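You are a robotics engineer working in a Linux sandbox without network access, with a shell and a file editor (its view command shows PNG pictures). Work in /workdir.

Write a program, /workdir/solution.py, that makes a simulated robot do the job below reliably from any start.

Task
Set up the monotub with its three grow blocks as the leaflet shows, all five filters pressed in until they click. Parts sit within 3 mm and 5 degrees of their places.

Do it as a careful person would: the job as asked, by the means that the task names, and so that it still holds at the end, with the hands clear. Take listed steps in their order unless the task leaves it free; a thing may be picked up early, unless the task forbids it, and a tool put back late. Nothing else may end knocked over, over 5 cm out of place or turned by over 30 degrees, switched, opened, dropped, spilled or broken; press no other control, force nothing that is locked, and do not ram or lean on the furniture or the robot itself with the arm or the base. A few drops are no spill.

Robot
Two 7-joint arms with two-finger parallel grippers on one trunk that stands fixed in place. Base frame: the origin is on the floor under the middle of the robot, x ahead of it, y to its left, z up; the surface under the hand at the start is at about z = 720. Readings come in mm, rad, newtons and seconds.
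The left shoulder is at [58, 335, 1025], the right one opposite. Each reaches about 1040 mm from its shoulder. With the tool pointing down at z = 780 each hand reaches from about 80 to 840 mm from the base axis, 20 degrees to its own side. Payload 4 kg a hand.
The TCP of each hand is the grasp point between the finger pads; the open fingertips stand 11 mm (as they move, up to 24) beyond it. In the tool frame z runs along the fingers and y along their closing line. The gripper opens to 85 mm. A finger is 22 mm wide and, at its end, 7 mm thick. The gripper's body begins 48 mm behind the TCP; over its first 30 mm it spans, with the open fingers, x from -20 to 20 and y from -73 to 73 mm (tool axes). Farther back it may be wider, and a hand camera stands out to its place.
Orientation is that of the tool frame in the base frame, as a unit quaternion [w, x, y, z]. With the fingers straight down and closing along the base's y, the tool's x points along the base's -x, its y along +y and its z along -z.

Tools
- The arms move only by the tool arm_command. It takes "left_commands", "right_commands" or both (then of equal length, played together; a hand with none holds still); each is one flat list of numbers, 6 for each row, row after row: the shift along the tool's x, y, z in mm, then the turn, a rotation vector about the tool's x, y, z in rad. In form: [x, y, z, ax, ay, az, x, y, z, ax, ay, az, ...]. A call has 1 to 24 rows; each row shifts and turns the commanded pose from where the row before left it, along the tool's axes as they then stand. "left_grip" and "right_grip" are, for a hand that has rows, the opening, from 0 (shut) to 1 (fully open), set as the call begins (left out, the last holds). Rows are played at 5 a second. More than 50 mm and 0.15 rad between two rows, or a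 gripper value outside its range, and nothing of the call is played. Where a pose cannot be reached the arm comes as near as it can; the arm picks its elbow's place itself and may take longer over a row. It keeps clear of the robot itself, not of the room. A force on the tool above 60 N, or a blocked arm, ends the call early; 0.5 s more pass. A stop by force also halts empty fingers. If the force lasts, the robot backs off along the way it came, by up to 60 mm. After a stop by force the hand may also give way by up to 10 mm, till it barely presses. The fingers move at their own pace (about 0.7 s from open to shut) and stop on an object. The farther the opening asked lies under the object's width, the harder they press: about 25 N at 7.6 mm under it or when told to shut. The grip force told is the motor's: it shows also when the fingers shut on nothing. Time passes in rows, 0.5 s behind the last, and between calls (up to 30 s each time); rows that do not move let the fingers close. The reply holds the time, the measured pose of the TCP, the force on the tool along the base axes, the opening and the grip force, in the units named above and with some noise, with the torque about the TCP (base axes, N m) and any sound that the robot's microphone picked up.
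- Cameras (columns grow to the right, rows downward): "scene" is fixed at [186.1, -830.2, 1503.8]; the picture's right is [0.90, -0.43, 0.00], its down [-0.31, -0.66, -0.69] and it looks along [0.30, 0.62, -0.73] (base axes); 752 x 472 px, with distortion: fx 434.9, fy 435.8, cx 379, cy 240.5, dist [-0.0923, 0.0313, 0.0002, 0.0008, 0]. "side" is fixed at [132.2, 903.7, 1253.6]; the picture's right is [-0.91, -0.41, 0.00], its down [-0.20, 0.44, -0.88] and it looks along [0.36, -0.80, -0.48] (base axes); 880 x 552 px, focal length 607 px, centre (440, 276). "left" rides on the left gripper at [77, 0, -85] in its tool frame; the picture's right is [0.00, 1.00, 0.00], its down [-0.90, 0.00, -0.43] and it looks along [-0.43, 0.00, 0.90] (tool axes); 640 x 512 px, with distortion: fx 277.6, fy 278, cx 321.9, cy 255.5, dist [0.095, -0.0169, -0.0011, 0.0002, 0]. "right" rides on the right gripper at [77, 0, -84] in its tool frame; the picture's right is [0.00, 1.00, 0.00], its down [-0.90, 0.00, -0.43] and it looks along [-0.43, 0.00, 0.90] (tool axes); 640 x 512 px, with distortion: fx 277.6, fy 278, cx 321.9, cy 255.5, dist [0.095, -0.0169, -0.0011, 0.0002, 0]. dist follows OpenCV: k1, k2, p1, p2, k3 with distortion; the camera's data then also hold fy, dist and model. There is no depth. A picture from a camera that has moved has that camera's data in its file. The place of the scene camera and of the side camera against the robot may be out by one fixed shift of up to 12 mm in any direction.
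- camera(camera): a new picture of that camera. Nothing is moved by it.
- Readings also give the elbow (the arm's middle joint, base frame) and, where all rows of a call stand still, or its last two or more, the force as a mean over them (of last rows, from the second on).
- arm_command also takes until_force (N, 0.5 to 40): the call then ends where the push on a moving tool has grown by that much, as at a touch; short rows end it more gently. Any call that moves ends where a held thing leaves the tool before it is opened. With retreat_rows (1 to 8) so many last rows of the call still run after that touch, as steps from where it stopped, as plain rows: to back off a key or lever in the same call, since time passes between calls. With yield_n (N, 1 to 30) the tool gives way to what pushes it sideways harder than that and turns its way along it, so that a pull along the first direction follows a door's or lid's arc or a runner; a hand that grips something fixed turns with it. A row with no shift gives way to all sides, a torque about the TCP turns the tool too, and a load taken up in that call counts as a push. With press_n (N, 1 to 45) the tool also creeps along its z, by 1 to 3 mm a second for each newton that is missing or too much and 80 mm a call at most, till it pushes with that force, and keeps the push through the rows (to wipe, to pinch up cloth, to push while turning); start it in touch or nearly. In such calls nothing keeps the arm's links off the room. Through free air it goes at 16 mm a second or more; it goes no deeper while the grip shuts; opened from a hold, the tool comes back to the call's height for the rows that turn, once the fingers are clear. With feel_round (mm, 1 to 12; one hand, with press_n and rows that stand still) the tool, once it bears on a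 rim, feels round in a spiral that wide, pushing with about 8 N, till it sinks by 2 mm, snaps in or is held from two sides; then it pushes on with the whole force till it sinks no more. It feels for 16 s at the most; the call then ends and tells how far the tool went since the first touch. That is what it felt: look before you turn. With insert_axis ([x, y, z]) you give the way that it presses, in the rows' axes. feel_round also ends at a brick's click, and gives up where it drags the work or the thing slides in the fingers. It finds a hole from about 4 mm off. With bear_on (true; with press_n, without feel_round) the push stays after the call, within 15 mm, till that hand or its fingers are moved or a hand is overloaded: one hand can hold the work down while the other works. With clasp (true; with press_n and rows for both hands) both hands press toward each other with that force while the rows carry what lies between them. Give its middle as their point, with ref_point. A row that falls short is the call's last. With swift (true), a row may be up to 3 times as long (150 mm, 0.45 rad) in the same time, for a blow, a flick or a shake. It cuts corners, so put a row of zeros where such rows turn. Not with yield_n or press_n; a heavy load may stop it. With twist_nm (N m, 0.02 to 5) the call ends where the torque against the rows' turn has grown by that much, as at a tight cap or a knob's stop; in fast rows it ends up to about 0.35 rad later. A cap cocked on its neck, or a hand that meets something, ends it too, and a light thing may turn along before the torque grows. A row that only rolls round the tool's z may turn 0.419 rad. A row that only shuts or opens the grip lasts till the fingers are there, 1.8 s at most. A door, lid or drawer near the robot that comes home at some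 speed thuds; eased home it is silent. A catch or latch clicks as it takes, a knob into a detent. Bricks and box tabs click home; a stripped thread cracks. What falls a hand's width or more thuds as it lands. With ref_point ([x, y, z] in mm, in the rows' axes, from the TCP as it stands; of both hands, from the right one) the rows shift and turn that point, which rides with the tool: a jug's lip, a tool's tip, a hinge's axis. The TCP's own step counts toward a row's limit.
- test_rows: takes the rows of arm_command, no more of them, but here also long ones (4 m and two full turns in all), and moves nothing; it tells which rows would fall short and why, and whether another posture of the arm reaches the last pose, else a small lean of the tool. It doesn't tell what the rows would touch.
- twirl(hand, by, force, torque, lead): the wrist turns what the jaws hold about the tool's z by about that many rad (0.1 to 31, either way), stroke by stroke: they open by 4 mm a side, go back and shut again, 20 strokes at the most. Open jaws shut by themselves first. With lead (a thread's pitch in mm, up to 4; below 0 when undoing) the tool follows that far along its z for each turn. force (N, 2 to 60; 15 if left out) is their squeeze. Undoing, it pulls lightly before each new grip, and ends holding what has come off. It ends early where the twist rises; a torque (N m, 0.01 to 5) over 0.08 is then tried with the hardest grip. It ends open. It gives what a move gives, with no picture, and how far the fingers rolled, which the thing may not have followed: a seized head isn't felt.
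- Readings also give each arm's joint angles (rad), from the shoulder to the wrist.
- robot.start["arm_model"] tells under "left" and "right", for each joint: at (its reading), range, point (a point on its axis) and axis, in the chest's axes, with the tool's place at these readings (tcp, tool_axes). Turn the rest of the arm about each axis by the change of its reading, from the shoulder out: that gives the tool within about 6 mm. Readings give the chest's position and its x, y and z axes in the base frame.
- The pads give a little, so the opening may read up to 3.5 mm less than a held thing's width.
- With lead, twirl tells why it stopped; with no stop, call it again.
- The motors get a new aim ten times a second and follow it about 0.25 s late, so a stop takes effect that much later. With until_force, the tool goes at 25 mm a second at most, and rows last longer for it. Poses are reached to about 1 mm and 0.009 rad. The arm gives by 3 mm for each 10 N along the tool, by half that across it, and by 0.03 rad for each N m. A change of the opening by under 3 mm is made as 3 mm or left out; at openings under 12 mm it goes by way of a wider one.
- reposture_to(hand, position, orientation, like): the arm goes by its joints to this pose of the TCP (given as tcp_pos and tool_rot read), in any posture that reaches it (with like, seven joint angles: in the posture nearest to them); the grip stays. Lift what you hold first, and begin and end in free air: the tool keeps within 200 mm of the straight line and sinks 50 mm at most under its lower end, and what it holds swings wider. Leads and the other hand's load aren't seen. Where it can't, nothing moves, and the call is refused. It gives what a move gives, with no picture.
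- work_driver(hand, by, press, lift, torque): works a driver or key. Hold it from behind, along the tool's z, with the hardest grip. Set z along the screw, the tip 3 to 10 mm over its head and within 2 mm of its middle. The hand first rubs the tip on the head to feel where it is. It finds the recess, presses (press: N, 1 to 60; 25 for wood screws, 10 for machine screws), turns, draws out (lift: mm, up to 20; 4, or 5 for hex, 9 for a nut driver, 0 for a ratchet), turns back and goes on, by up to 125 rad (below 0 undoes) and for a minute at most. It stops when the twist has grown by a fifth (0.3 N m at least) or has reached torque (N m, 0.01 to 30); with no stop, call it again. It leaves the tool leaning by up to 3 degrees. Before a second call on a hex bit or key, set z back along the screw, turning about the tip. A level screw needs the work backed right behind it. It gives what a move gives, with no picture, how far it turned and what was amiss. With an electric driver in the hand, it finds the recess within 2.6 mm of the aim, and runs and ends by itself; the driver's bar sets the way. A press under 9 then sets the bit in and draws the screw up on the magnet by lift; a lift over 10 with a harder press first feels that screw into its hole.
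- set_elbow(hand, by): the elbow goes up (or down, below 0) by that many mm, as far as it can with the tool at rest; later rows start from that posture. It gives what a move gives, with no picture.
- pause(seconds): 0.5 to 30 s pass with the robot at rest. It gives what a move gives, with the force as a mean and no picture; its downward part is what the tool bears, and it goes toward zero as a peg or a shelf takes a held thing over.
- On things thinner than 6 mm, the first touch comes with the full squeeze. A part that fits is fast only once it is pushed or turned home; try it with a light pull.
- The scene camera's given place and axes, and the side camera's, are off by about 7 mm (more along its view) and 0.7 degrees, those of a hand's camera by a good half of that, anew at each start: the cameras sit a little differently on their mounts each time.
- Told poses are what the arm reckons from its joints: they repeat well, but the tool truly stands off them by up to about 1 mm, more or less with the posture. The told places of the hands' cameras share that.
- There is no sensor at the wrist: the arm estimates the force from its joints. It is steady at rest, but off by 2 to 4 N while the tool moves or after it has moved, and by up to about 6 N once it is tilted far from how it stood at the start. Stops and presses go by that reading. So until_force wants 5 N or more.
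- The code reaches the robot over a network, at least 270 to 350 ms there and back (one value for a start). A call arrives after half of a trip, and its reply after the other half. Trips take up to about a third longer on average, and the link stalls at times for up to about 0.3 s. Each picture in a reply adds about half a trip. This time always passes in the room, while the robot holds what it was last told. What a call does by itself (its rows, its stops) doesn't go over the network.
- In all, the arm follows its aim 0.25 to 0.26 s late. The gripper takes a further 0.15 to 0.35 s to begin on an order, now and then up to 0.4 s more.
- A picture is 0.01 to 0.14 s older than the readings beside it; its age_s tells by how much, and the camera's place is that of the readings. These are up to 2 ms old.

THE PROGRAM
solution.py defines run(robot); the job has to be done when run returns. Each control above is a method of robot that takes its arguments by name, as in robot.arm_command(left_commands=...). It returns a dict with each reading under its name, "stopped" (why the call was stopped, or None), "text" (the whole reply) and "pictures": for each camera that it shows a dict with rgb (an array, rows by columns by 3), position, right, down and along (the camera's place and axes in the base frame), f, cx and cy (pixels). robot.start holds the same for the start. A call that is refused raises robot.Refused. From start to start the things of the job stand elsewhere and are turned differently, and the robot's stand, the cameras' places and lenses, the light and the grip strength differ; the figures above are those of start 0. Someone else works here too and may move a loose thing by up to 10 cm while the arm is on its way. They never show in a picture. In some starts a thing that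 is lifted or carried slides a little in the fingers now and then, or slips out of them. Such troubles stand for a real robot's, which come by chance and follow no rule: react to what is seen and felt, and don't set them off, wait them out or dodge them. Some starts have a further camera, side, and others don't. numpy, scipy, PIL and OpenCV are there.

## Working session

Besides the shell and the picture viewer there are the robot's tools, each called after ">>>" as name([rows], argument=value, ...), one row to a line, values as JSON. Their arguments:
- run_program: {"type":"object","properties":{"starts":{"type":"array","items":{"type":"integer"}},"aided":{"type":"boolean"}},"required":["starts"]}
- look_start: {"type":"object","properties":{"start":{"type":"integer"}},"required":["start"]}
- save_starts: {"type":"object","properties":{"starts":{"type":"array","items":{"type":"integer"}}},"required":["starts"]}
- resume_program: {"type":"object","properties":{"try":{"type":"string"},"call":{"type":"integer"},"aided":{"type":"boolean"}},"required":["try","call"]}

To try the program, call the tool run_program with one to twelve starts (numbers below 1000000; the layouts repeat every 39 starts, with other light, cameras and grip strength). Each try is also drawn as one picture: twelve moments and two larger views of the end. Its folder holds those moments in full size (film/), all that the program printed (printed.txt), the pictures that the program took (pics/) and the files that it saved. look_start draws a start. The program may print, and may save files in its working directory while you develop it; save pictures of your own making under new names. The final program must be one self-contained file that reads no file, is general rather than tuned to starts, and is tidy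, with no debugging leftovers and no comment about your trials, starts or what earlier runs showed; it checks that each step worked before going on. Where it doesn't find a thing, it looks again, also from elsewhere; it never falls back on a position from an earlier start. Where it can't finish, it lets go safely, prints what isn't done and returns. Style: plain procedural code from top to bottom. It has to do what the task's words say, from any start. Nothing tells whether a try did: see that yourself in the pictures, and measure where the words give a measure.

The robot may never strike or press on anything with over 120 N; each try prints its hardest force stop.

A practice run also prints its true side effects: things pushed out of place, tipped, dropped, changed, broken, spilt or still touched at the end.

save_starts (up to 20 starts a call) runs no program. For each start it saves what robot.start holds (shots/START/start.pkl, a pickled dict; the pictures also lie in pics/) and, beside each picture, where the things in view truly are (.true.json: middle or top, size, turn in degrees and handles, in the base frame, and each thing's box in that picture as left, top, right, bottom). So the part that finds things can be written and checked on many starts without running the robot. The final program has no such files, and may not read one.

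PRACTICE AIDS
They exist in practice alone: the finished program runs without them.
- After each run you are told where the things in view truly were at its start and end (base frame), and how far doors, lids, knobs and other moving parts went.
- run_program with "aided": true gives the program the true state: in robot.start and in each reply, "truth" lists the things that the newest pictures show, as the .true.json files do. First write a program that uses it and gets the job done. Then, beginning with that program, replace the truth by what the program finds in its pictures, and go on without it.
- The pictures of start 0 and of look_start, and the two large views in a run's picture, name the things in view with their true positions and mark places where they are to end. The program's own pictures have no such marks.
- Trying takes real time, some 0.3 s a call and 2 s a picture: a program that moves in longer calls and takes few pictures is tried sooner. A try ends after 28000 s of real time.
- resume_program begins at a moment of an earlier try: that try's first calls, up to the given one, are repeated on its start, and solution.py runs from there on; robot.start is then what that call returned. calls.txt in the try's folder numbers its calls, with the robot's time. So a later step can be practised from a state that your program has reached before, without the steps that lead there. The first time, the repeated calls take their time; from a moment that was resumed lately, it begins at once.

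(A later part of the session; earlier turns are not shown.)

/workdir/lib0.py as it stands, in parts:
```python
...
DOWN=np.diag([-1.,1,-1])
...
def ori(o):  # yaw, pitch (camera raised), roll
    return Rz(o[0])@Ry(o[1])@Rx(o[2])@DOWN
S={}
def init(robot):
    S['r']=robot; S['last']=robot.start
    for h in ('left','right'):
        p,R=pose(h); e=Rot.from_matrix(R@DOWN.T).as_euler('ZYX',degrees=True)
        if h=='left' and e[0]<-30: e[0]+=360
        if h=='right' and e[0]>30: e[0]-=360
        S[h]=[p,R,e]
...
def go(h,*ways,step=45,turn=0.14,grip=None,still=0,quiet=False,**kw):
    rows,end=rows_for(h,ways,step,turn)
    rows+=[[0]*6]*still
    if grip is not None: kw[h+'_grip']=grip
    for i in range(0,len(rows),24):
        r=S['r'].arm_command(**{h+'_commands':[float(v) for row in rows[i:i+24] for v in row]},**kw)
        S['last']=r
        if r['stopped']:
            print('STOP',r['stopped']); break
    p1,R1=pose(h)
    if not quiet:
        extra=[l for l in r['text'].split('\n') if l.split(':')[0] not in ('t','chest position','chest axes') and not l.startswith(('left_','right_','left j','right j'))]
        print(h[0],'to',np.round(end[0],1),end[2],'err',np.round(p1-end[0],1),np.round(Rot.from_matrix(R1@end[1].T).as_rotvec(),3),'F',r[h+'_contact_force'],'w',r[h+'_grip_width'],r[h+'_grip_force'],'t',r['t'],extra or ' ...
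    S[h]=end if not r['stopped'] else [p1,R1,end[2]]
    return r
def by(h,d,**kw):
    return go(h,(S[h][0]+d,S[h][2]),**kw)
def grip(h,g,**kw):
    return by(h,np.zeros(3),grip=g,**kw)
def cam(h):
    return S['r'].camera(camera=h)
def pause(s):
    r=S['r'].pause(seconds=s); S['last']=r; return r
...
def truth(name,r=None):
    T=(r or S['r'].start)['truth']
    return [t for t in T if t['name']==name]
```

View /workdir/tmp/a.png

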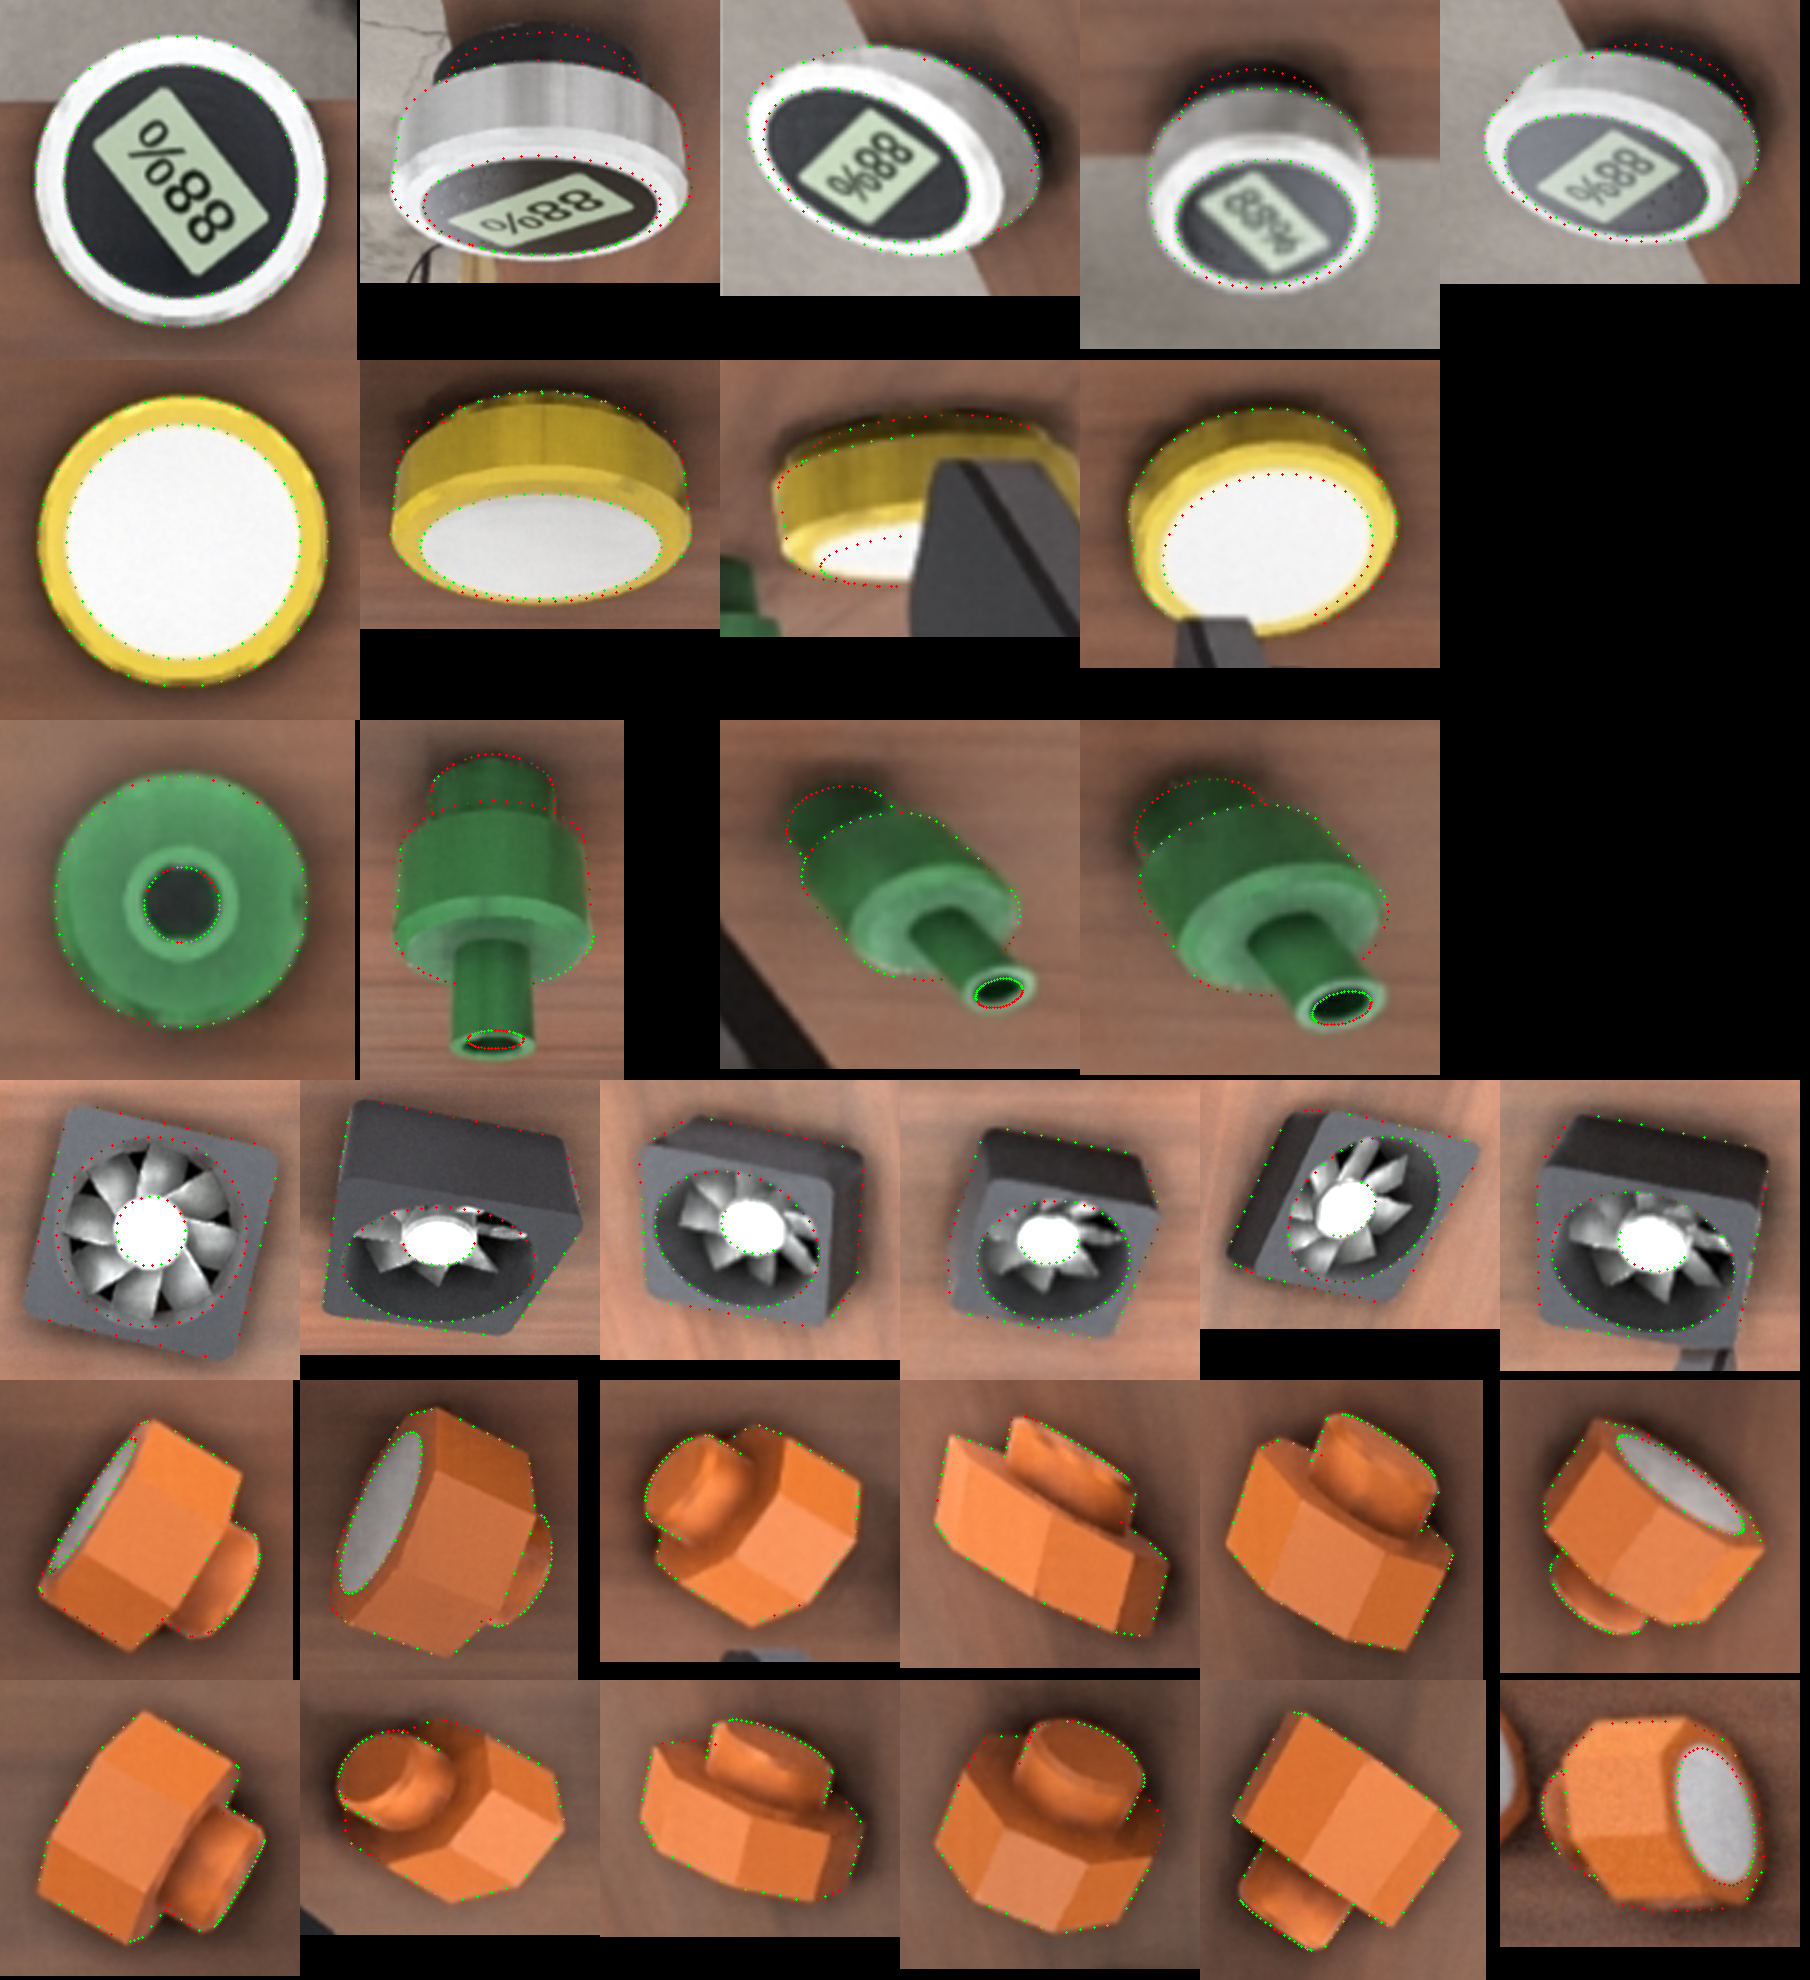

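View /workdir/tmp/b.png

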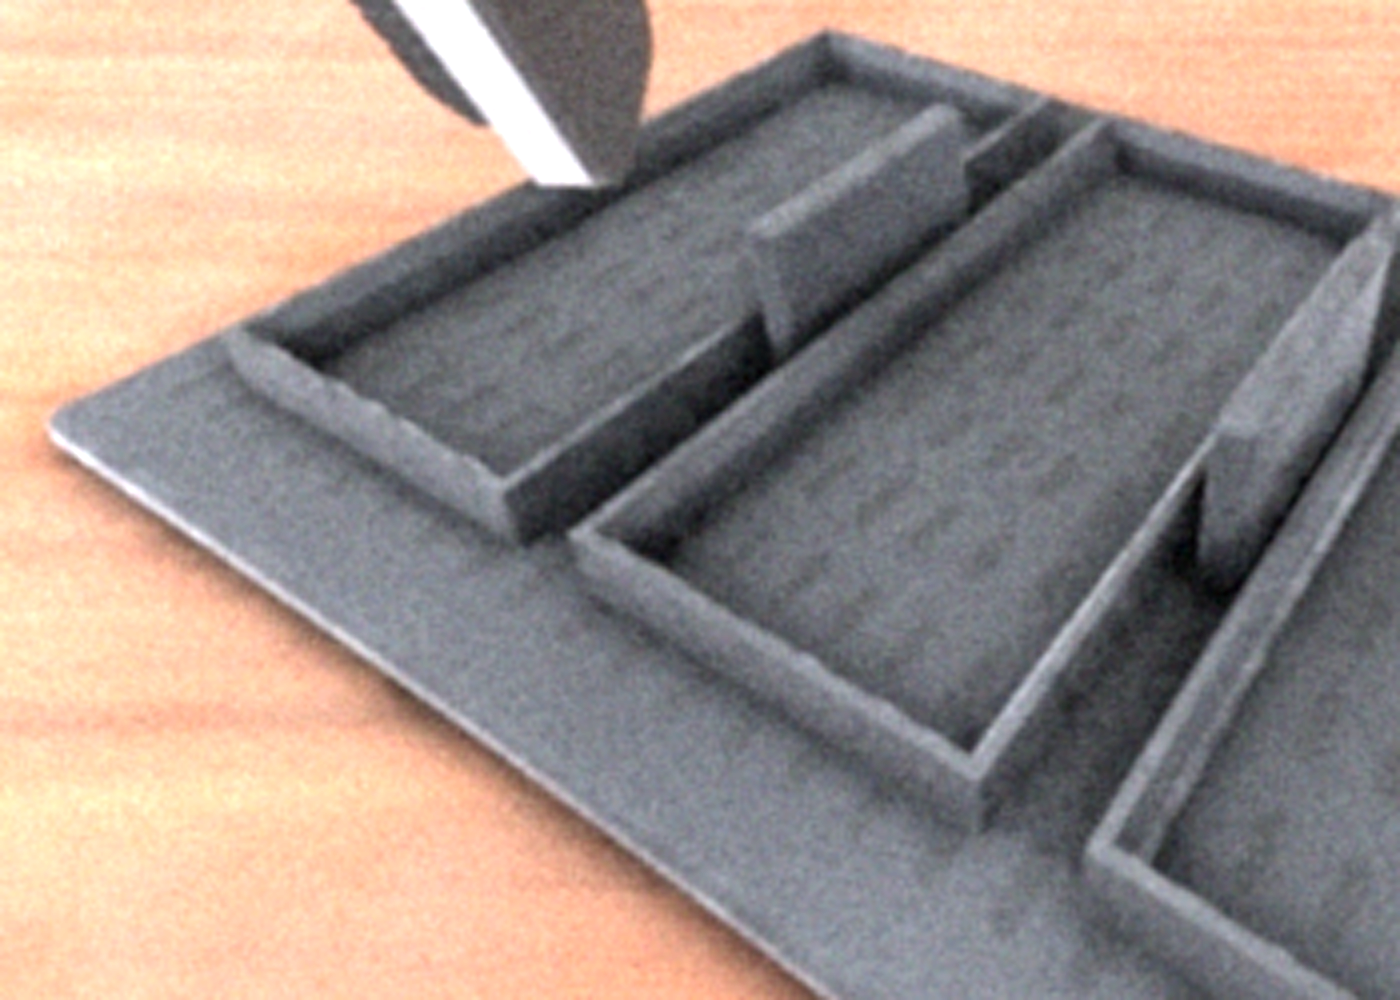

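```bash
cd /workdir; cat > tmp/e4.py <<'E'
def tip(w): return 11+0.93*(np.sqrt(57.15**2-(37.6-(85-w)/2)**2)-43.04)
def tub_now():
    r=cam('scene'); t=truth('monotub',r)[0]; print('   tub',t['centre'],t['yaw'], [(x['name'][:6],x['centre'],x['yaw'],x['tilt']) for x in r['truth'] if x['name'] in ('drain grid','grow block')]); return np.array(t['centre'][:2]+[0.]),t['yaw']
def run(robot):
    init(robot)
    h='left'
    o=np.array([148,12,0.]); ax=ori(o)[:,2]
    fin=np.array([756,162.5,742+1])-41.3*np.array([np.cos(np.radians(58)),np.sin(np.radians(58)),0])
    P=fin-ax*tip(6)
    go(h,(P+[0,0,150],o),(P+[0,0,30],o),grip=0.35)
    go(h,(P,o),until_force=8)
    grip(h,0); pause(1); print(S['last']['left_contact_force'],S['last']['left_torque'])
    go(h,(P+[0,0,130],o),step=25,still=3); cam(h); pause(1); print(S['last']['left_contact_force'],S['last']['left_torque'])
    go(h,([450,-41,920],[180,12,0]),still=2)
    c,yaw=tub_now(); o=np.array([yaw+270,12,0.]); R=ori(o); ax=R[:,2]
    P=c+[0,0,746]+41.3*R[:,1]-ax*tip(6)
    go(h,(P+[0,0,140],o),still=2); cam(h)
    go(h,(P+[0,0,20],o),until_force=8); cam(h)
    go(h,(P-[0,0,6],o),until_force=8)
    grip(h,0.35); by(h,[0,0,130]); cam(h); tub_now()
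    for (bx,by_,byaw),k,roll in (((448,364,179),1,0),((573,477.4,215.3),-1,7),((412,497,256),0,0)):
        o=np.array([byaw,8,0.]); ax=ori(o)[:,2]
        P=np.array([bx,by_,758])-ax*tip(55)
        go(h,(P+[0,0,130],o),(P+[0,0,35],o),grip=0.85)
        go(h,(P,o),until_force=8)
        grip(h,0.5)
        go(h,(P+[0,0,145],o),step=25,still=3); pause(1); print(S['last']['left_contact_force'],S['last']['left_torque'])
        o=np.array([yaw+270,8,0.]); R=ori(o); ax=R[:,2]
        bottom=c+[0,0,727]-k*82.5*R[:,1]
        P=bottom+[0,0,38]-ax*tip(55)
        if roll:
            Q=Rot.from_rotvec(np.radians(roll)*np.array([-1.,0,0])).as_matrix()
            P=bottom+Q@(P-bottom)+[0,0,3.4]; o=Rot.from_matrix(Q@R@DOWN.T).as_euler('ZYX',degrees=True); o[0]%=360
        go(h,(P+[0,-k*15,140],o),still=2); cam(h)
        go(h,(P+[0,-k*15,70],o),(P+[0,0,40],o),(P-[0,0,6],o),until_force=8); cam(h); cam('side')
        grip(h,0.72); by(h,[0,-k*10,130]); cam(h); tub_now()
E
cat lib0.py tmp/e4.py devlog.py > solution.py
```

```text
(no output)
```

>>> run_program(starts=[0], aided=true)

```text
start 0: the program ran to its end; ended at 114 s after 60 calls; force stops 0; side effects: none; picture: runs/006_start0/film.png
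truly, at the start (base frame, mm): monotub middle [450.0, 0.0, 785.0], turned -90.0 degrees; drain grid middle [756.0, 162.0, 740.0], turned 58.0 degrees; grow block middle [412.0, 497.0, 750.0], turned 166.0 degrees; grow block middle [574.0, 477.0, 750.0], turned -55.0 degrees; grow block middle [448.0, 364.0, 750.0], turned -91.0 degrees; monotub lid middle [629.0, -335.0, 740.0], turned -94.0 degrees; humidity gauge middle [316.0, -377.0, 733.0], turned -142.0 degrees; mist nozzle middle [386.0, -586.0, 742.0], turned -163.0 degrees; air fan middle [421.0, -381.0, 732.0], turned 77.0 degrees; vent filter middle [410.0, 236.0, 738.0], turned -24.0 degrees; vent filter middle [398.0, 183.0, 738.0], turned -22.0 degrees; vent filter middle [408.0, -294.0, 738.0], turned -58.0 degrees; vent filter middle [425.0, -234.0, 738.0], turned -60.0 degrees; fan filter middle [405.0, -496.0, 729.0], turned 117.0 degrees
truly, at the end (base frame, mm): monotub middle [449.0, 4.0, 785.0], turned -90.0 degrees; drain grid middle [449.0, 1.0, 744.0], turned 90.0 degrees; grow block middle [449.0, -1.0, 762.0], turned 90.0 degrees; grow block middle [450.0, -79.0, 762.0], turned -90.0 degrees; grow block middle [450.0, 85.0, 762.0], turned -90.0 degrees; monotub lid middle [629.0, -335.0, 740.0], turned -94.0 degrees; humidity gauge middle [316.0, -377.0, 733.0], turned -142.0 degrees; mist nozzle middle [386.0, -586.0, 742.0], turned -163.0 degrees; air fan middle [421.0, -381.0, 732.0], turned 77.0 degrees; vent filter middle [410.0, 236.0, 738.0], turned -24.0 degrees; vent filter middle [398.0, 183.0, 738.0], turned -22.0 degrees; vent filter middle [408.0, -294.0, 738.0], turned -58.0 degrees; vent filter middle [425.0, -234.0, 738.0], turned -60.0 degrees; fan filter middle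 [405.0, -496.0, 729.0], turned 117.0 degrees
 on the tool changed by as much as was asked; the commanded pose now lies on the row's line, as far along as the tool got
l to [447.2 -75.5 781.6] [180.981   7.94    7.068] err [ 0.7  0.3 10.1] [-0.002  0.003 -0.001] F [-1.7, -0.5, -0.8] w 54.9 25.1 t 81.5 ["stopped in row 5 (left hand): the force on the tool changed by as much as was asked; the commanded pose now lies on the row's line, as far along as the tool got"]
l to [447.9 -75.2 791.7] [180.981   7.94    7.068] err [-0.1 -0.2  0.2] [-0.002  0.001 -0.003] F [-1.5, -0.7, 0.7] w 61.6 0.0 t 84.0 
l to [447.9 -65.2 921.7] [180.981   7.94    7.068] err [-0.9  1.1 -0.5] [-0.004  0.001 -0.003] F [-0.8, 0.6, 0.4] w 61.6 0.0 t 85.4 
   tub [449.0, 4.0, 785.0] -90.0 [('drain ', [449.0, 1.0, 744.0], 90.0, 0), ('grow b', [412.0, 497.0, 750.0], 166.0, 0), ('grow b', [450.0, -79.0, 762.0], -90.0, 0), ('grow b', [450.0, 85.0, 762.0], -90.0, 0)]
l to [411.3 494.3 812.6] [256.   8.   0.] err [ 0.3  0.8 -1.1] [-0.    -0.003  0.001] F [-1.4, -1.0, 2.3] w 72.5 0.1 t 90.5 
l to [411.3 494.3 777.6] [256.   8.   0.] err [ 1.   0.2 -1.2] [ 0.    -0.     0.001] F [-0.8, -0.6, 1.3] w 72.5 0.2 t 92.7 
l to [411.3 494.3 777.6] [256.   8.   0.] err [ 0.9  0.2 -1. ] [ 0.    -0.     0.001] F [-1.4, -0.3, 2.5] w 55.2 25.1 t 94.2 
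l to [411.3 494.3 922.6] [256.   8.   0.] err [ 0.1  0.6 -1.4] [ 0.    -0.     0.001] F [-1.1, -0.8, -2.8] w 55.2 24.7 t 96.8 
[-1.0, -0.7, -2.9] [0.07, -0.19, -0.08]
l to [447.2   0.  924.6] [180.   8.   0.] err [-1.   0.4 -1.4] [-0.006 -0.003 -0.   ] F [-0.6, -1.0, -0.8] w 55.2 24.7 t 102.2 
STOP stopped in row 5 (left hand): the force on the tool changed by as much as was asked; the commanded pose now lies on the row's line, as far along as the tool got
l to [447.2   0.  778.6] [180.   8.   0.] err [ 0.3 -0.1 10. ] [-0.002 -0.005 -0.   ] F [-1.0, -1.2, -1.4] w 55.2 25.2 t 109.4 ["stopped in row 5 (left hand): the force on the tool changed by as much as was asked; the commanded pose now lies on the row's line, as far along as the tool got"]
l to [447.5  -0.1 788.6] [180.   8.   0.] err [-0.9  0.   0.1] [0.002 0.004 0.   ] F [-0.8, -1.0, -0.7] w 61.6 0.1 t 111.9 
l to [447.5  -0.1 918.6] [180.   8.   0.] err [-1.1  0.7 -0.1] [0.    0.004 0.   ] F [1.1, -1.0, -1.7] w 61.6 0.0 t 113.3 
   tub [449.0, 4.0, 785.0] -90.0 [('drain ', [449.0, 1.0, 744.0], 90.0, 0), ('grow b', [449.0, -1.0, 762.0], 90.0, 0), ('grow b', [450.0, -79.0, 762.0], -90.0, 0), ('grow b', [450.0, 85.0, 762.0], -90.0, 0)]
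cpu 1.3 calls 60
```

```bash
cd /workdir; cut -c1-330 $(ls -d runs/* | tail -1)/printed.txt
```

```text
l to [729.9 130.1 796.6] [148.  12.   0.] err [-0.4  0.5  0.4] [-0.003  0.004 -0.004] F [-2.7, 0.9, 1.1] w 30.0 0.1 t 5.5 
l to [729.9 130.1 766.6] [148.  12.   0.] err [ 0.2  0.3 -0.4] [-0.003  0.004 -0.004] F [0.4, -0.2, 1.6] w 30.0 0.1 t 7.5 
l to [729.9 130.1 766.6] [148.  12.   0.] err [ 0.2  0.2 -0.1] [-0.002  0.002  0.002] F [-1.2, 0.3, 2.2] w 5.9 24.7 t 9.1 
[0.6, 0.9, 0.6] [-0.05, 0.09, 0.03]
l to [729.9 130.1 896.6] [148.  12.   0.] err [-0.1 -0.4  0.3] [0.    0.003 0.003] F [-1.3, -0.1, -3.5] w 5.9 24.4 t 13.6 
[-1.3, -0.1, -3.5] [-0.02, -0.21, 0.0]
l to [450. -41. 920.] [180.  12.   0.] err [-0.8 -0.3  0.5] [ 0.002  0.001 -0.002] F [-0.4, -0.6, -4.3] w 5.9 24.6 t 18.6 
   tub [450.0, 0.0, 785.0] -90.0 [('drain ', [454.0, -1.0, 890.0], 90.0, 1), ('grow b', [412.0, 497.0, 750.0], 166.0, 0), ('grow b', [574.0, 477.0, 750.0], -55.0, 0), ('grow b', [448.0, 364.0, 750.0], -91.0, 0)]
l to [445.  -41.3 909.6] [180.  12.   0.] err [-0.3 -0.4  0.4] [ 0.     0.001 -0.002] F [-1.3, 1.5, -1.2] w 5.9 24.3 t 20.5 
l to [445.  -41.3 789.6] [180.  12.   0.] err [-0.7 -0.3  0.3] [ 0.     0.001 -0.002] F [0.2, 0.5, -0.1] w 5.9 24.6 t 26.7 
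STOP stopped in row 1 (left hand): the force on the tool changed by as much as was asked; the commanded pose now lies on the row's line, as far along as the tool got
l to [445.  -41.3 763.6] [180.  12.   0.] err [-0.3 -1.  10.4] [ 0.002  0.001 -0.002] F [-0.5, 0.6, -0.6] w 5.9 24.1 t 29.1 ["stopped in row 1 (left hand): the force on the tool changed by as much as was asked; the commanded pose now lies on the row's line, as far along as the tool got"]
l to [444.7 -42.3 774. ] [180.  12.   0.] err [-0.5  0.3  0.1] [ 0.002  0.001 -0.002] F [0.5, 0.5, 0.5] w 30.0 0.1 t 30.6 
l to [444.7 -42.3 904. ] [180.  12.   0.] err [ 0.   1.7 -0.8] [ 0.002  0.001 -0.002] F [-0.7, 0.4, -0.2] w 30.0 0.1 t 32.0 
   tub [450.0, 0.0, 785.0] -90.0 [('drain ', [450.0, -2.0, 744.0], 90.0, 0), ('grow b', [412.0, 497.0, 750.0], 166.0, 0), ('grow b', [574.0, 477.0, 750.0], -55.0, 0), ('grow b', [448.0, 364.0, 750.0], -91.0, 0)]
l to [445.2 364.  812.6] [179.   8.   0.] err [-0.2  1.4 -0.8] [-0.003 -0.    -0.001] F [-2.0, 0.1, 0.4] w 72.8 0.0 t 36.4 
l to [445.2 364.  777.6] [179.   8.   0.] err [-0.6  0.4 -1.6] [-0.003 -0.    -0.001] F [-1.2, -0.8, 0.9] w 72.8 0.0 t 38.6 
l to [445.2 364.  777.6] [179.   8.   0.] err [-0.8  0.4 -1.6] [-0.003 -0.    -0.001] F [-1.3, -1.0, 3.1] w 55.2 24.9 t 40.0 
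l to [445.2 364.  922.6] [179.   8.   0.] err [-0.3  0.7 -1.5] [-0.003 -0.    -0.001] F [-1.9, 0.3, -4.5] w 55.2 24.9 t 42.7 
[-1.9, 0.4, -4.5] [0.01, -0.35, -0.04]
l to [447.2  67.5 924.6] [180.   8.   0.] err [-0.3  1.  -1. ] [-0.    -0.     0.002] F [-2.1, 1.9, -1.9] w 55.2 24.4 t 47.1 
STOP stopped in row 5 (left hand): the force on the tool changed by as much as was asked; the commanded pose now lies on the row's line, as far along as the tool got
l to [447.2  82.5 778.6] [180.   8.   0.] err [-0.5  0.1 22.7] [-0.    -0.     0.004] F [1.9, 0.9, -3.3] w 55.2 25.0 t 53.9 ["stopped in row 5 (left hand): the force on the tool changed by as much as was asked; the commanded pose now lies on the row's line, as far along as the tool got"]
l to [446.7  82.6 801.3] [180.   8.   0.] err [ 0.2 -0.6  0.8] [ 0.    -0.    -0.006] F [1.6, -0.8, -0.3] w 61.6 0.0 t 56.3 
l to [446.7  72.6 931.3] [180.   8.   0.] err [-0.7  0.9  0. ] [-0.001 -0.003 -0.008] F [-1.9, -0.9, 0.9] w 61.6 0.0 t 57.7 
   tub [449.0, 4.0, 785.0] -90.0 [('drain ', [449.0, 1.0, 744.0], 90.0, 0), ('grow b', [412.0, 497.0, 750.0], 166.0, 0), ('grow b', [574.0, 477.0, 750.0], -55.0, 0), ('grow b', [450.0, 85.0, 762.0], -90.0, 0)]
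l to [570.8 475.8 812.6] [215.3   8.    0. ] err [ 1.3  0.5 -1.1] [-0.002  0.    -0.003] F [-0.3, 0.6, -0.2] w 72.5 0.1 t 62.1 
l to [570.8 475.8 777.6] [215.3   8.    0. ] err [ 1.5  0.2 -1.6] [-0.002  0.    -0.005] F [-0.6, 0.9, 2.5] w 72.5 0.0 t 64.3 
l to [570.8 475.8 777.6] [215.3   8.    0. ] err [ 1.  -0.5 -1. ] [ 0.    -0.001 -0.005] F [-2.5, 1.0, 2.4] w 54.9 24.8 t 65.9 
l to [570.8 475.8 922.6] [215.3   8.    0. ] err [ 1.9  0.3 -1.4] [-0.002  0.    -0.005] F [-1.4, -0.8, -2.7] w 54.9 24.9 t 68.5 
[-1.3, -0.7, -2.6] [0.13, -0.17, -0.14]
l to [447.2 -60.5 927.6] [180.981   7.94    7.068] err [ 0.4  0.6 -0.1] [-0.002  0.003 -0.003] F [-1.4, -1.0, -1.4] w 54.9 24.6 t 74.1 
STOP stopped in row 5 (left hand): the force on the tool changed by as much as was asked; the commanded pose now lies on the row's line, as far along as the tool got
l to [447.2 -75.5 781.6] [180.981   7.94    7.068] err [ 0.7  0.3 10.1] [-0.002  0.003 -0.001] F [-1.7, -0.5, -0.8] w 54.9 25.1 t 81.5 ["stopped in row 5 (left hand): the force on the tool changed by as much as was asked; the commanded pose now lies on the row's line, as far along as the tool got"]
l to [447.9 -75.2 791.7] [180.981   7.94    7.068] err [-0.1 -0.2  0.2] [-0.002  0.001 -0.003] F [-1.5, -0.7, 0.7] w 61.6 0.0 t 84.0 
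l to [447.9 -65.2 921.7] [180.981   7.94    7.068] err [-0.9  1.1 -0.5] [-0.004  0.001 -0.003] F [-0.8, 0.6, 0.4] w 61.6 0.0 t 85.4 
   tub [449.0, 4.0, 785.0] -90.0 [('drain ', [449.0, 1.0, 744.0], 90.0, 0), ('grow b', [412.0, 497.0, 750.0], 166.0, 0), ('grow b', [450.0, -79.0, 762.0], -90.0, 0), ('grow b', [450.0, 85.0, 762.0], -90.0, 0)]
l to [411.3 494.3 812.6] [256.   8.   0.] err [ 0.3  0.8 -1.1] [-0.    -0.003  0.001] F [-1.4, -1.0, 2.3] w 72.5 0.1 t 90.5 
l to [411.3 494.3 777.6] [256.   8.   0.] err [ 1.   0.2 -1.2] [ 0.    -0.     0.001] F [-0.8, -0.6, 1.3] w 72.5 0.2 t 92.7 
l to [411.3 494.3 777.6] [256.   8.   0.] err [ 0.9  0.2 -1. ] [ 0.    -0.     0.001] F [-1.4, -0.3, 2.5] w 55.2 25.1 t 94.2 
l to [411.3 494.3 922.6] [256.   8.   0.] err [ 0.1  0.6 -1.4] [ 0.    -0.     0.001] F [-1.1, -0.8, -2.8] w 55.2 24.7 t 96.8 
[-1.0, -0.7, -2.9] [0.07, -0.19, -0.08]
l to [447.2   0.  924.6] [180.   8.   0.] err [-1.   0.4 -1.4] [-0.006 -0.003 -0.   ] F [-0.6, -1.0, -0.8] w 55.2 24.7 t 102.2 
STOP stopped in row 5 (left hand): the force on the tool changed by as much as was asked; the commanded pose now lies on the row's line, as far along as the tool got
l to [447.2   0.  778.6] [180.   8.   0.] err [ 0.3 -0.1 10. ] [-0.002 -0.005 -0.   ] F [-1.0, -1.2, -1.4] w 55.2 25.2 t 109.4 ["stopped in row 5 (left hand): the force on the tool changed by as much as was asked; the commanded pose now lies on the row's line, as far along as the tool got"]
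l to [447.5  -0.1 788.6] [180.   8.   0.] err [-0.9  0.   0.1] [0.002 0.004 0.   ] F [-0.8, -1.0, -0.7] w 61.6 0.1 t 111.9 
l to [447.5  -0.1 918.6] [180.   8.   0.] err [-1.1  0.7 -0.1] [0.    0.004 0.   ] F [1.1, -1.0, -1.7] w 61.6 0.0 t 113.3 
   tub [449.0, 4.0, 785.0] -90.0 [('drain ', [449.0, 1.0, 744.0], 90.0, 0), ('grow b', [449.0, -1.0, 762.0], 90.0, 0), ('grow b', [450.0, -79.0, 762.0], -90.0, 0), ('grow b', [450.0, 85.0, 762.0], -90.0, 0)]
cpu 1.3 calls 60
```

```bash
cd /workdir; python3 - <<'E'
s=open('lib0.py').read()
s=s.replace("print('STOP',r['stopped']); break","break")
s=s.replace("r['t'],extra or '')","r['t'],[e[:26]+'~'+e[26:][:50] if e.startswith('stopped') else e for e in extra] or '',file=LOG)")
s=s.replace("S={}\n","S={}\nLOG=open('log.txt','w',buffering=1)\ndef say(*a): print(*a,file=LOG)\n")
s=s.replace("'err',np.round(p1-end[0],1),np.round(Rot.from_matrix(R1@end[1].T).as_rotvec(),3),","'err',np.round(p1-end[0],1),")
s=s.replace("np.round(end[0],1),end[2],","np.round(end[0],1),")
open('lib0.py','w').write(s)
E
cat > tmp/e5.py <<'E'
def tip(w): return 11+0.93*(np.sqrt(57.15**2-(37.6-(85-w)/2)**2)-43.04)
def now(*names):
    r=cam('scene'); say('   ',[(x['name'][:9],x['centre'],x['yaw'],x['tilt']) for x in r['truth'] if x['name'] in names]); return r
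def run(robot):
    init(robot)
    h='left'
    def fetch(x,y,a):
        o=np.array([a+180,0,0.]); u=np.array([np.cos(np.radians(a)),np.sin(np.radians(a)),0])
        P=np.array([x,y,724+tip(37)])+u*9.3
        go(h,(P+[0,0,150],o),(P+[0,0,40],o),grip=0.62,quiet=True)
        go(h,(P,o),until_force=8); grip(h,0.3); by(h,[0,0,150],still=2); cam(h)
    fetch(409.6,236.7,93.8)
    o=np.array([270,0,0.]); z=812+724+tip(37)-738.5
    # stem tip is 24.3 ahead of the TCP; grommet face at 154.5
    Y=4+154.5+24.3
    go(h,([449+45,Y+30,z+40],o),([449+45,Y+4,z],o),still=2); cam(h)
    for k in range(10): by(h,[0,-1.5,0],still=1)
    cam(h); now('monotub')
    by(h,[0,12,0]); r=now('monotub'); c=truth('monotub',r)[0]['centre']
    g='right'; go(g,([c[0],c[1]-143.5,900],[-180,0,0]),grip=0.3); by(g,[0,0,-52],until_force=8); grip(g,0); cam(g)
    r=now('monotub'); c=truth('monotub',r)[0]['centre']; Y=c[1]+154.5+24.3
    go(h,([c[0]+45,Y+2,z],o),still=2); cam(h)
    for k in range(16):
        r=by(h,[0,-1.5,0],still=1); say('        holder',r['right_tcp_pos'],r['right_contact_force'],r['left_torque'])
        if abs(r['left_contact_force'][1])>35: break
    cam(h); by(h,[0,3,0]); grip(h,0.6); by(h,[0,0,70]); cam(h); cam('side'); now('monotub','vent filter')
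E
cat lib0.py tmp/e5.py devlog.py > solution.py
```

```text
(no output)
```

>>> resume_program(try="runs/006_start0", call=59, aided=true)

```text
start 0: the program ran to its end; ended at 180 s after 51 calls; force stops 0; side effects: mt tub is still touched; picture: runs/007_start0/film.png
truly, at the start (base frame, mm): monotub middle [450.0, 0.0, 785.0], turned -90.0 degrees; drain grid middle [756.0, 162.0, 740.0], turned 58.0 degrees; grow block middle [412.0, 497.0, 750.0], turned 166.0 degrees; grow block middle [574.0, 477.0, 750.0], turned -55.0 degrees; grow block middle [448.0, 364.0, 750.0], turned -91.0 degrees; monotub lid middle [629.0, -335.0, 740.0], turned -94.0 degrees; humidity gauge middle [316.0, -377.0, 733.0], turned -142.0 degrees; mist nozzle middle [386.0, -586.0, 742.0], turned -163.0 degrees; air fan middle [421.0, -381.0, 732.0], turned 77.0 degrees; vent filter middle [410.0, 236.0, 738.0], turned -24.0 degrees; vent filter middle [398.0, 183.0, 738.0], turned -22.0 degrees; vent filter middle [408.0, -294.0, 738.0], turned -58.0 degrees; vent filter middle [425.0, -234.0, 738.0], turned -60.0 degrees; fan filter middle [405.0, -496.0, 729.0], turned 117.0 degrees
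truly, at the end (base frame, mm): monotub middle [450.0, 2.0, 785.0], turned -90.0 degrees; drain grid middle [450.0, -1.0, 744.0], turned 89.0 degrees; grow block middle [449.0, -3.0, 762.0], turned 89.0 degrees; grow block middle [450.0, -81.0, 762.0], turned -91.0 degrees; grow block middle [451.0, 83.0, 762.0], turned -90.0 degrees; monotub lid middle [629.0, -335.0, 740.0], turned -94.0 degrees; humidity gauge middle [316.0, -377.0, 733.0], turned -142.0 degrees; mist nozzle middle [386.0, -586.0, 742.0], turned -163.0 degrees; air fan middle [421.0, -381.0, 732.0], turned 77.0 degrees; vent filter middle [496.0, 161.0, 812.0], turned 117.0 degrees; vent filter middle [398.0, 183.0, 738.0], turned -22.0 degrees; vent filter middle [408.0, -294.0, 738.0], turned -58.0 degrees; vent filter middle [425.0, -234.0, 738.0], turned -60.0 degrees; fan filter middle [405.0, -496.0, 729.0], turned 117.0 degrees
cpu 1.0 calls 51
```

```bash
cd /workdir; cut -c1-260 $(ls -d runs/* | tail -1)/log.txt
```

```text
l to [409.  246.  746.6] err [1.1 0.2 0. ] F [-1.2, -2.3, 1.1] w 52.4 0.0 t 120.2 
l to [409.  246.  746.6] err [0.9 0.1 0. ] F [-1.4, -2.4, 1.4] w 36.7 24.2 t 121.8 
l to [409.  246.  896.6] err [ 1.1 -0.1 -0.1] F [-1.1, 0.5, -0.9] w 36.7 24.7 t 123.8 
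l to [494.  186.8 820.1] err [ 0.8 -0.4  0.2] F [-3.2, 0.5, 2.1] w 36.7 25.1 t 126.5 
l to [494.  185.3 820.1] err [0.9 0.  0.1] F [-2.4, -0.1, 1.5] w 36.7 25.0 t 128.2 
l to [494.  183.8 820.1] err [ 1.2 -0.1 -0.2] F [-2.1, 0.0, 1.9] w 36.7 24.7 t 129.4 
l to [494.  182.3 820.1] err [ 1.   0.  -0.1] F [-1.9, -0.3, 1.4] w 36.7 24.6 t 130.6 
l to [494.  180.8 820.1] err [ 0.7 -0.6  0. ] F [-1.9, -0.1, 0.6] w 36.7 24.8 t 131.8 
l to [494.  179.3 820.1] err [ 1.3 -0.7 -0.2] F [-2.4, 0.0, 0.6] w 36.7 24.8 t 133.0 
l to [494.  177.8 820.1] err [ 0.8 -0.1  0.1] F [-1.9, 0.2, 0.5] w 36.7 25.0 t 134.2 
l to [494.  176.3 820.1] err [1.2 0.1 0.1] F [-2.0, 0.0, 0.6] w 36.7 24.3 t 135.4 
l to [494.  174.8 820.1] err [ 1.2 -1.   0. ] F [-2.1, -0.1, -0.8] w 36.7 24.7 t 136.7 
l to [494.  173.3 820.1] err [0.8 0.  0. ] F [-1.4, 0.5, -1.4] w 36.7 24.1 t 137.9 
l to [494.  171.8 820.1] err [ 1.2  1.5 -0.2] F [-1.8, 4.1, -1.0] w 36.7 24.6 t 139.1 
    [('monotub', [449.0, 4.0, 785.0], -90.0, 0)]
l to [494.  183.8 820.1] err [ 1.  -1.   0.3] F [-1.7, 0.6, -0.4] w 36.7 24.9 t 141.1 
    [('monotub', [449.0, 4.0, 785.0], -90.0, 0)]
r to [ 449.  -139.5  900. ] err [0.1 0.5 0.3] F [1.6, 1.5, 0.8] w 25.5 0.1 t 147.1 
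r to [ 449.  -139.5  848. ] err [0.6 0.4 0.2] F [1.9, 2.9, 0.2] w 25.5 0.0 t 150.0 
r to [ 449.  -139.5  848. ] err [0.6 0.6 0.5] F [2.1, 3.2, 1.1] w 2.8 20.9 t 151.6 
    [('monotub', [449.0, 4.0, 785.0], -90.0, 0)]
l to [494.  184.8 820.1] err [ 1.2 -0.7 -0.3] F [-3.5, -0.1, 0.3] w 36.7 25.1 t 153.9 
l to [494.  183.3 820.1] err [ 1.   0.  -0.1] F [-2.8, 0.3, 0.2] w 36.7 24.5 t 155.6 
        holder [449.6, -139.0, 848.4] [1.9, 3.2, 1.7] [0.08, -0.42, 0.04]
l to [494.  181.8 820.1] err [ 1.3  0.1 -0.1] F [-2.6, 0.8, 0.9] w 36.7 24.2 t 156.8 
        holder [449.6, -139.0, 848.4] [1.2, 3.1, 0.4] [0.06, -0.38, 0.11]
l to [494.  180.3 820.1] err [ 0.8 -0.6 -0.3] F [-2.9, 0.6, 1.3] w 36.7 25.0 t 158.0 
        holder [449.6, -139.0, 848.4] [1.9, 3.2, 1.6] [0.1, -0.4, 0.14]
l to [494.  178.8 820.1] err [ 1.3 -0.6  0. ] F [-4.0, 0.7, 2.2] w 36.7 24.7 t 159.3 
        holder [449.6, -139.0, 848.4] [1.1, 3.1, 0.3] [0.05, -0.5, 0.07]
l to [494.  177.3 820.1] err [0.7 0.1 0. ] F [-3.2, 0.8, 2.2] w 36.7 24.7 t 160.5 
        holder [449.6, -139.0, 848.4] [1.4, 3.1, 2.3] [0.06, -0.36, 0.03]
l to [494.  175.8 820.1] err [ 1.1  0.2 -0.1] F [-3.1, 0.2, 1.7] w 36.7 24.4 t 161.7 
        holder [449.6, -139.0, 848.4] [2.4, 3.4, 0.3] [0.05, -0.3, 0.01]
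l to [494.  174.3 820.1] err [ 1.3 -0.7 -0.2] F [-2.8, 0.3, 1.6] w 36.7 25.2 t 162.9 
        holder [449.6, -139.0, 848.4] [1.7, 3.0, 1.9] [-0.05, -0.23, -0.04]
l to [494.  172.8 820.1] err [ 0.9  0.4 -0.2] F [-2.0, 1.2, 1.9] w 36.7 24.6 t 164.1 
        holder [449.6, -139.0, 848.4] [2.2, 3.2, 0.5] [0.04, -0.21, -0.01]
l to [494.  171.3 820.1] err [1.  1.4 0. ] F [-2.4, 4.2, 2.4] w 36.7 25.2 t 165.3 
        holder [449.6, -139.0, 848.4] [1.3, 2.7, 2.3] [0.03, -0.19, 0.01]
l to [494.  169.8 820.1] err [ 1.3  2.5 -0.1] F [-2.1, 5.6, 2.3] w 36.7 24.5 t 166.6 
        holder [449.5, -139.4, 848.4] [1.7, 2.0, 0.1] [0.01, -0.22, -0.02]
l to [494.  168.3 820.1] err [ 1.4  3.9 -0.1] F [-2.9, 7.3, 2.9] w 36.7 25.0 t 167.8 
        holder [449.5, -139.6, 848.4] [1.7, 0.7, 0.1] [0.01, -0.23, -0.06]
l to [494.  166.8 820.1] err [1.6 4.9 0. ] F [-2.6, 8.5, 2.8] w 36.7 25.1 t 169.0 
        holder [449.4, -139.9, 848.6] [1.5, -0.2, 0.2] [0.0, -0.23, -0.05]
l to [494.  165.3 820.1] err [ 1.4  6.  -0.2] F [-2.0, 9.7, 2.6] w 36.7 24.8 t 170.3 
        holder [449.3, -140.6, 848.4] [0.7, -1.2, 0.1] [0.0, -0.21, -0.06]
l to [494.  163.8 820.1] err [ 2.   6.3 -0.1] F [-2.9, 11.1, 3.9] w 36.7 24.9 t 171.5 
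        holder [449.2, -141.5, 848.4] [1.4, -2.3, 1.5] [-0.02, -0.22, -0.04]
l to [494.  162.3 820.1] err [ 2.2  6.9 -0.2] F [-2.8, 12.1, 3.7] w 36.7 24.6 t 172.7 
        holder [449.1, -142.3, 848.5] [0.8, -3.5, 0.2] [0.01, -0.2, -0.1]
l to [494.  160.8 820.1] err [ 2.3  7.5 -0.3] F [-2.7, 13.1, 4.2] w 36.7 24.5 t 174.0 
        holder [449.0, -142.9, 848.5] [1.0, -4.4, 1.2] [-0.04, -0.26, -0.13]
l to [494.  163.8 820.1] err [ 2.3  4.7 -0.3] F [-2.1, 8.6, 3.0] w 36.7 25.0 t 175.5 
l to [494.  163.8 820.1] err [ 1.1 -0.1 -0.1] F [-1.7, 0.4, 2.4] w 51.5 0.0 t 176.9 
l to [494.  163.8 890.1] err [ 1.1 -0.4 -0.1] F [-0.4, -0.4, -1.0] w 51.5 0.0 t 178.3 
    [('monotub', [450.0, 2.0, 785.0], -90.0, 0), ('vent filt', [496.0, 161.0, 812.0], 117.0, 91), ('vent filt', [398.0, 183.0, 738.0], -22.0, 90), ('vent filt', [408.0, -294.0, 738.0], -58.0, 90), ('vent filt', [425.0, -234.0, 738.0], -60.0, 90)]
```

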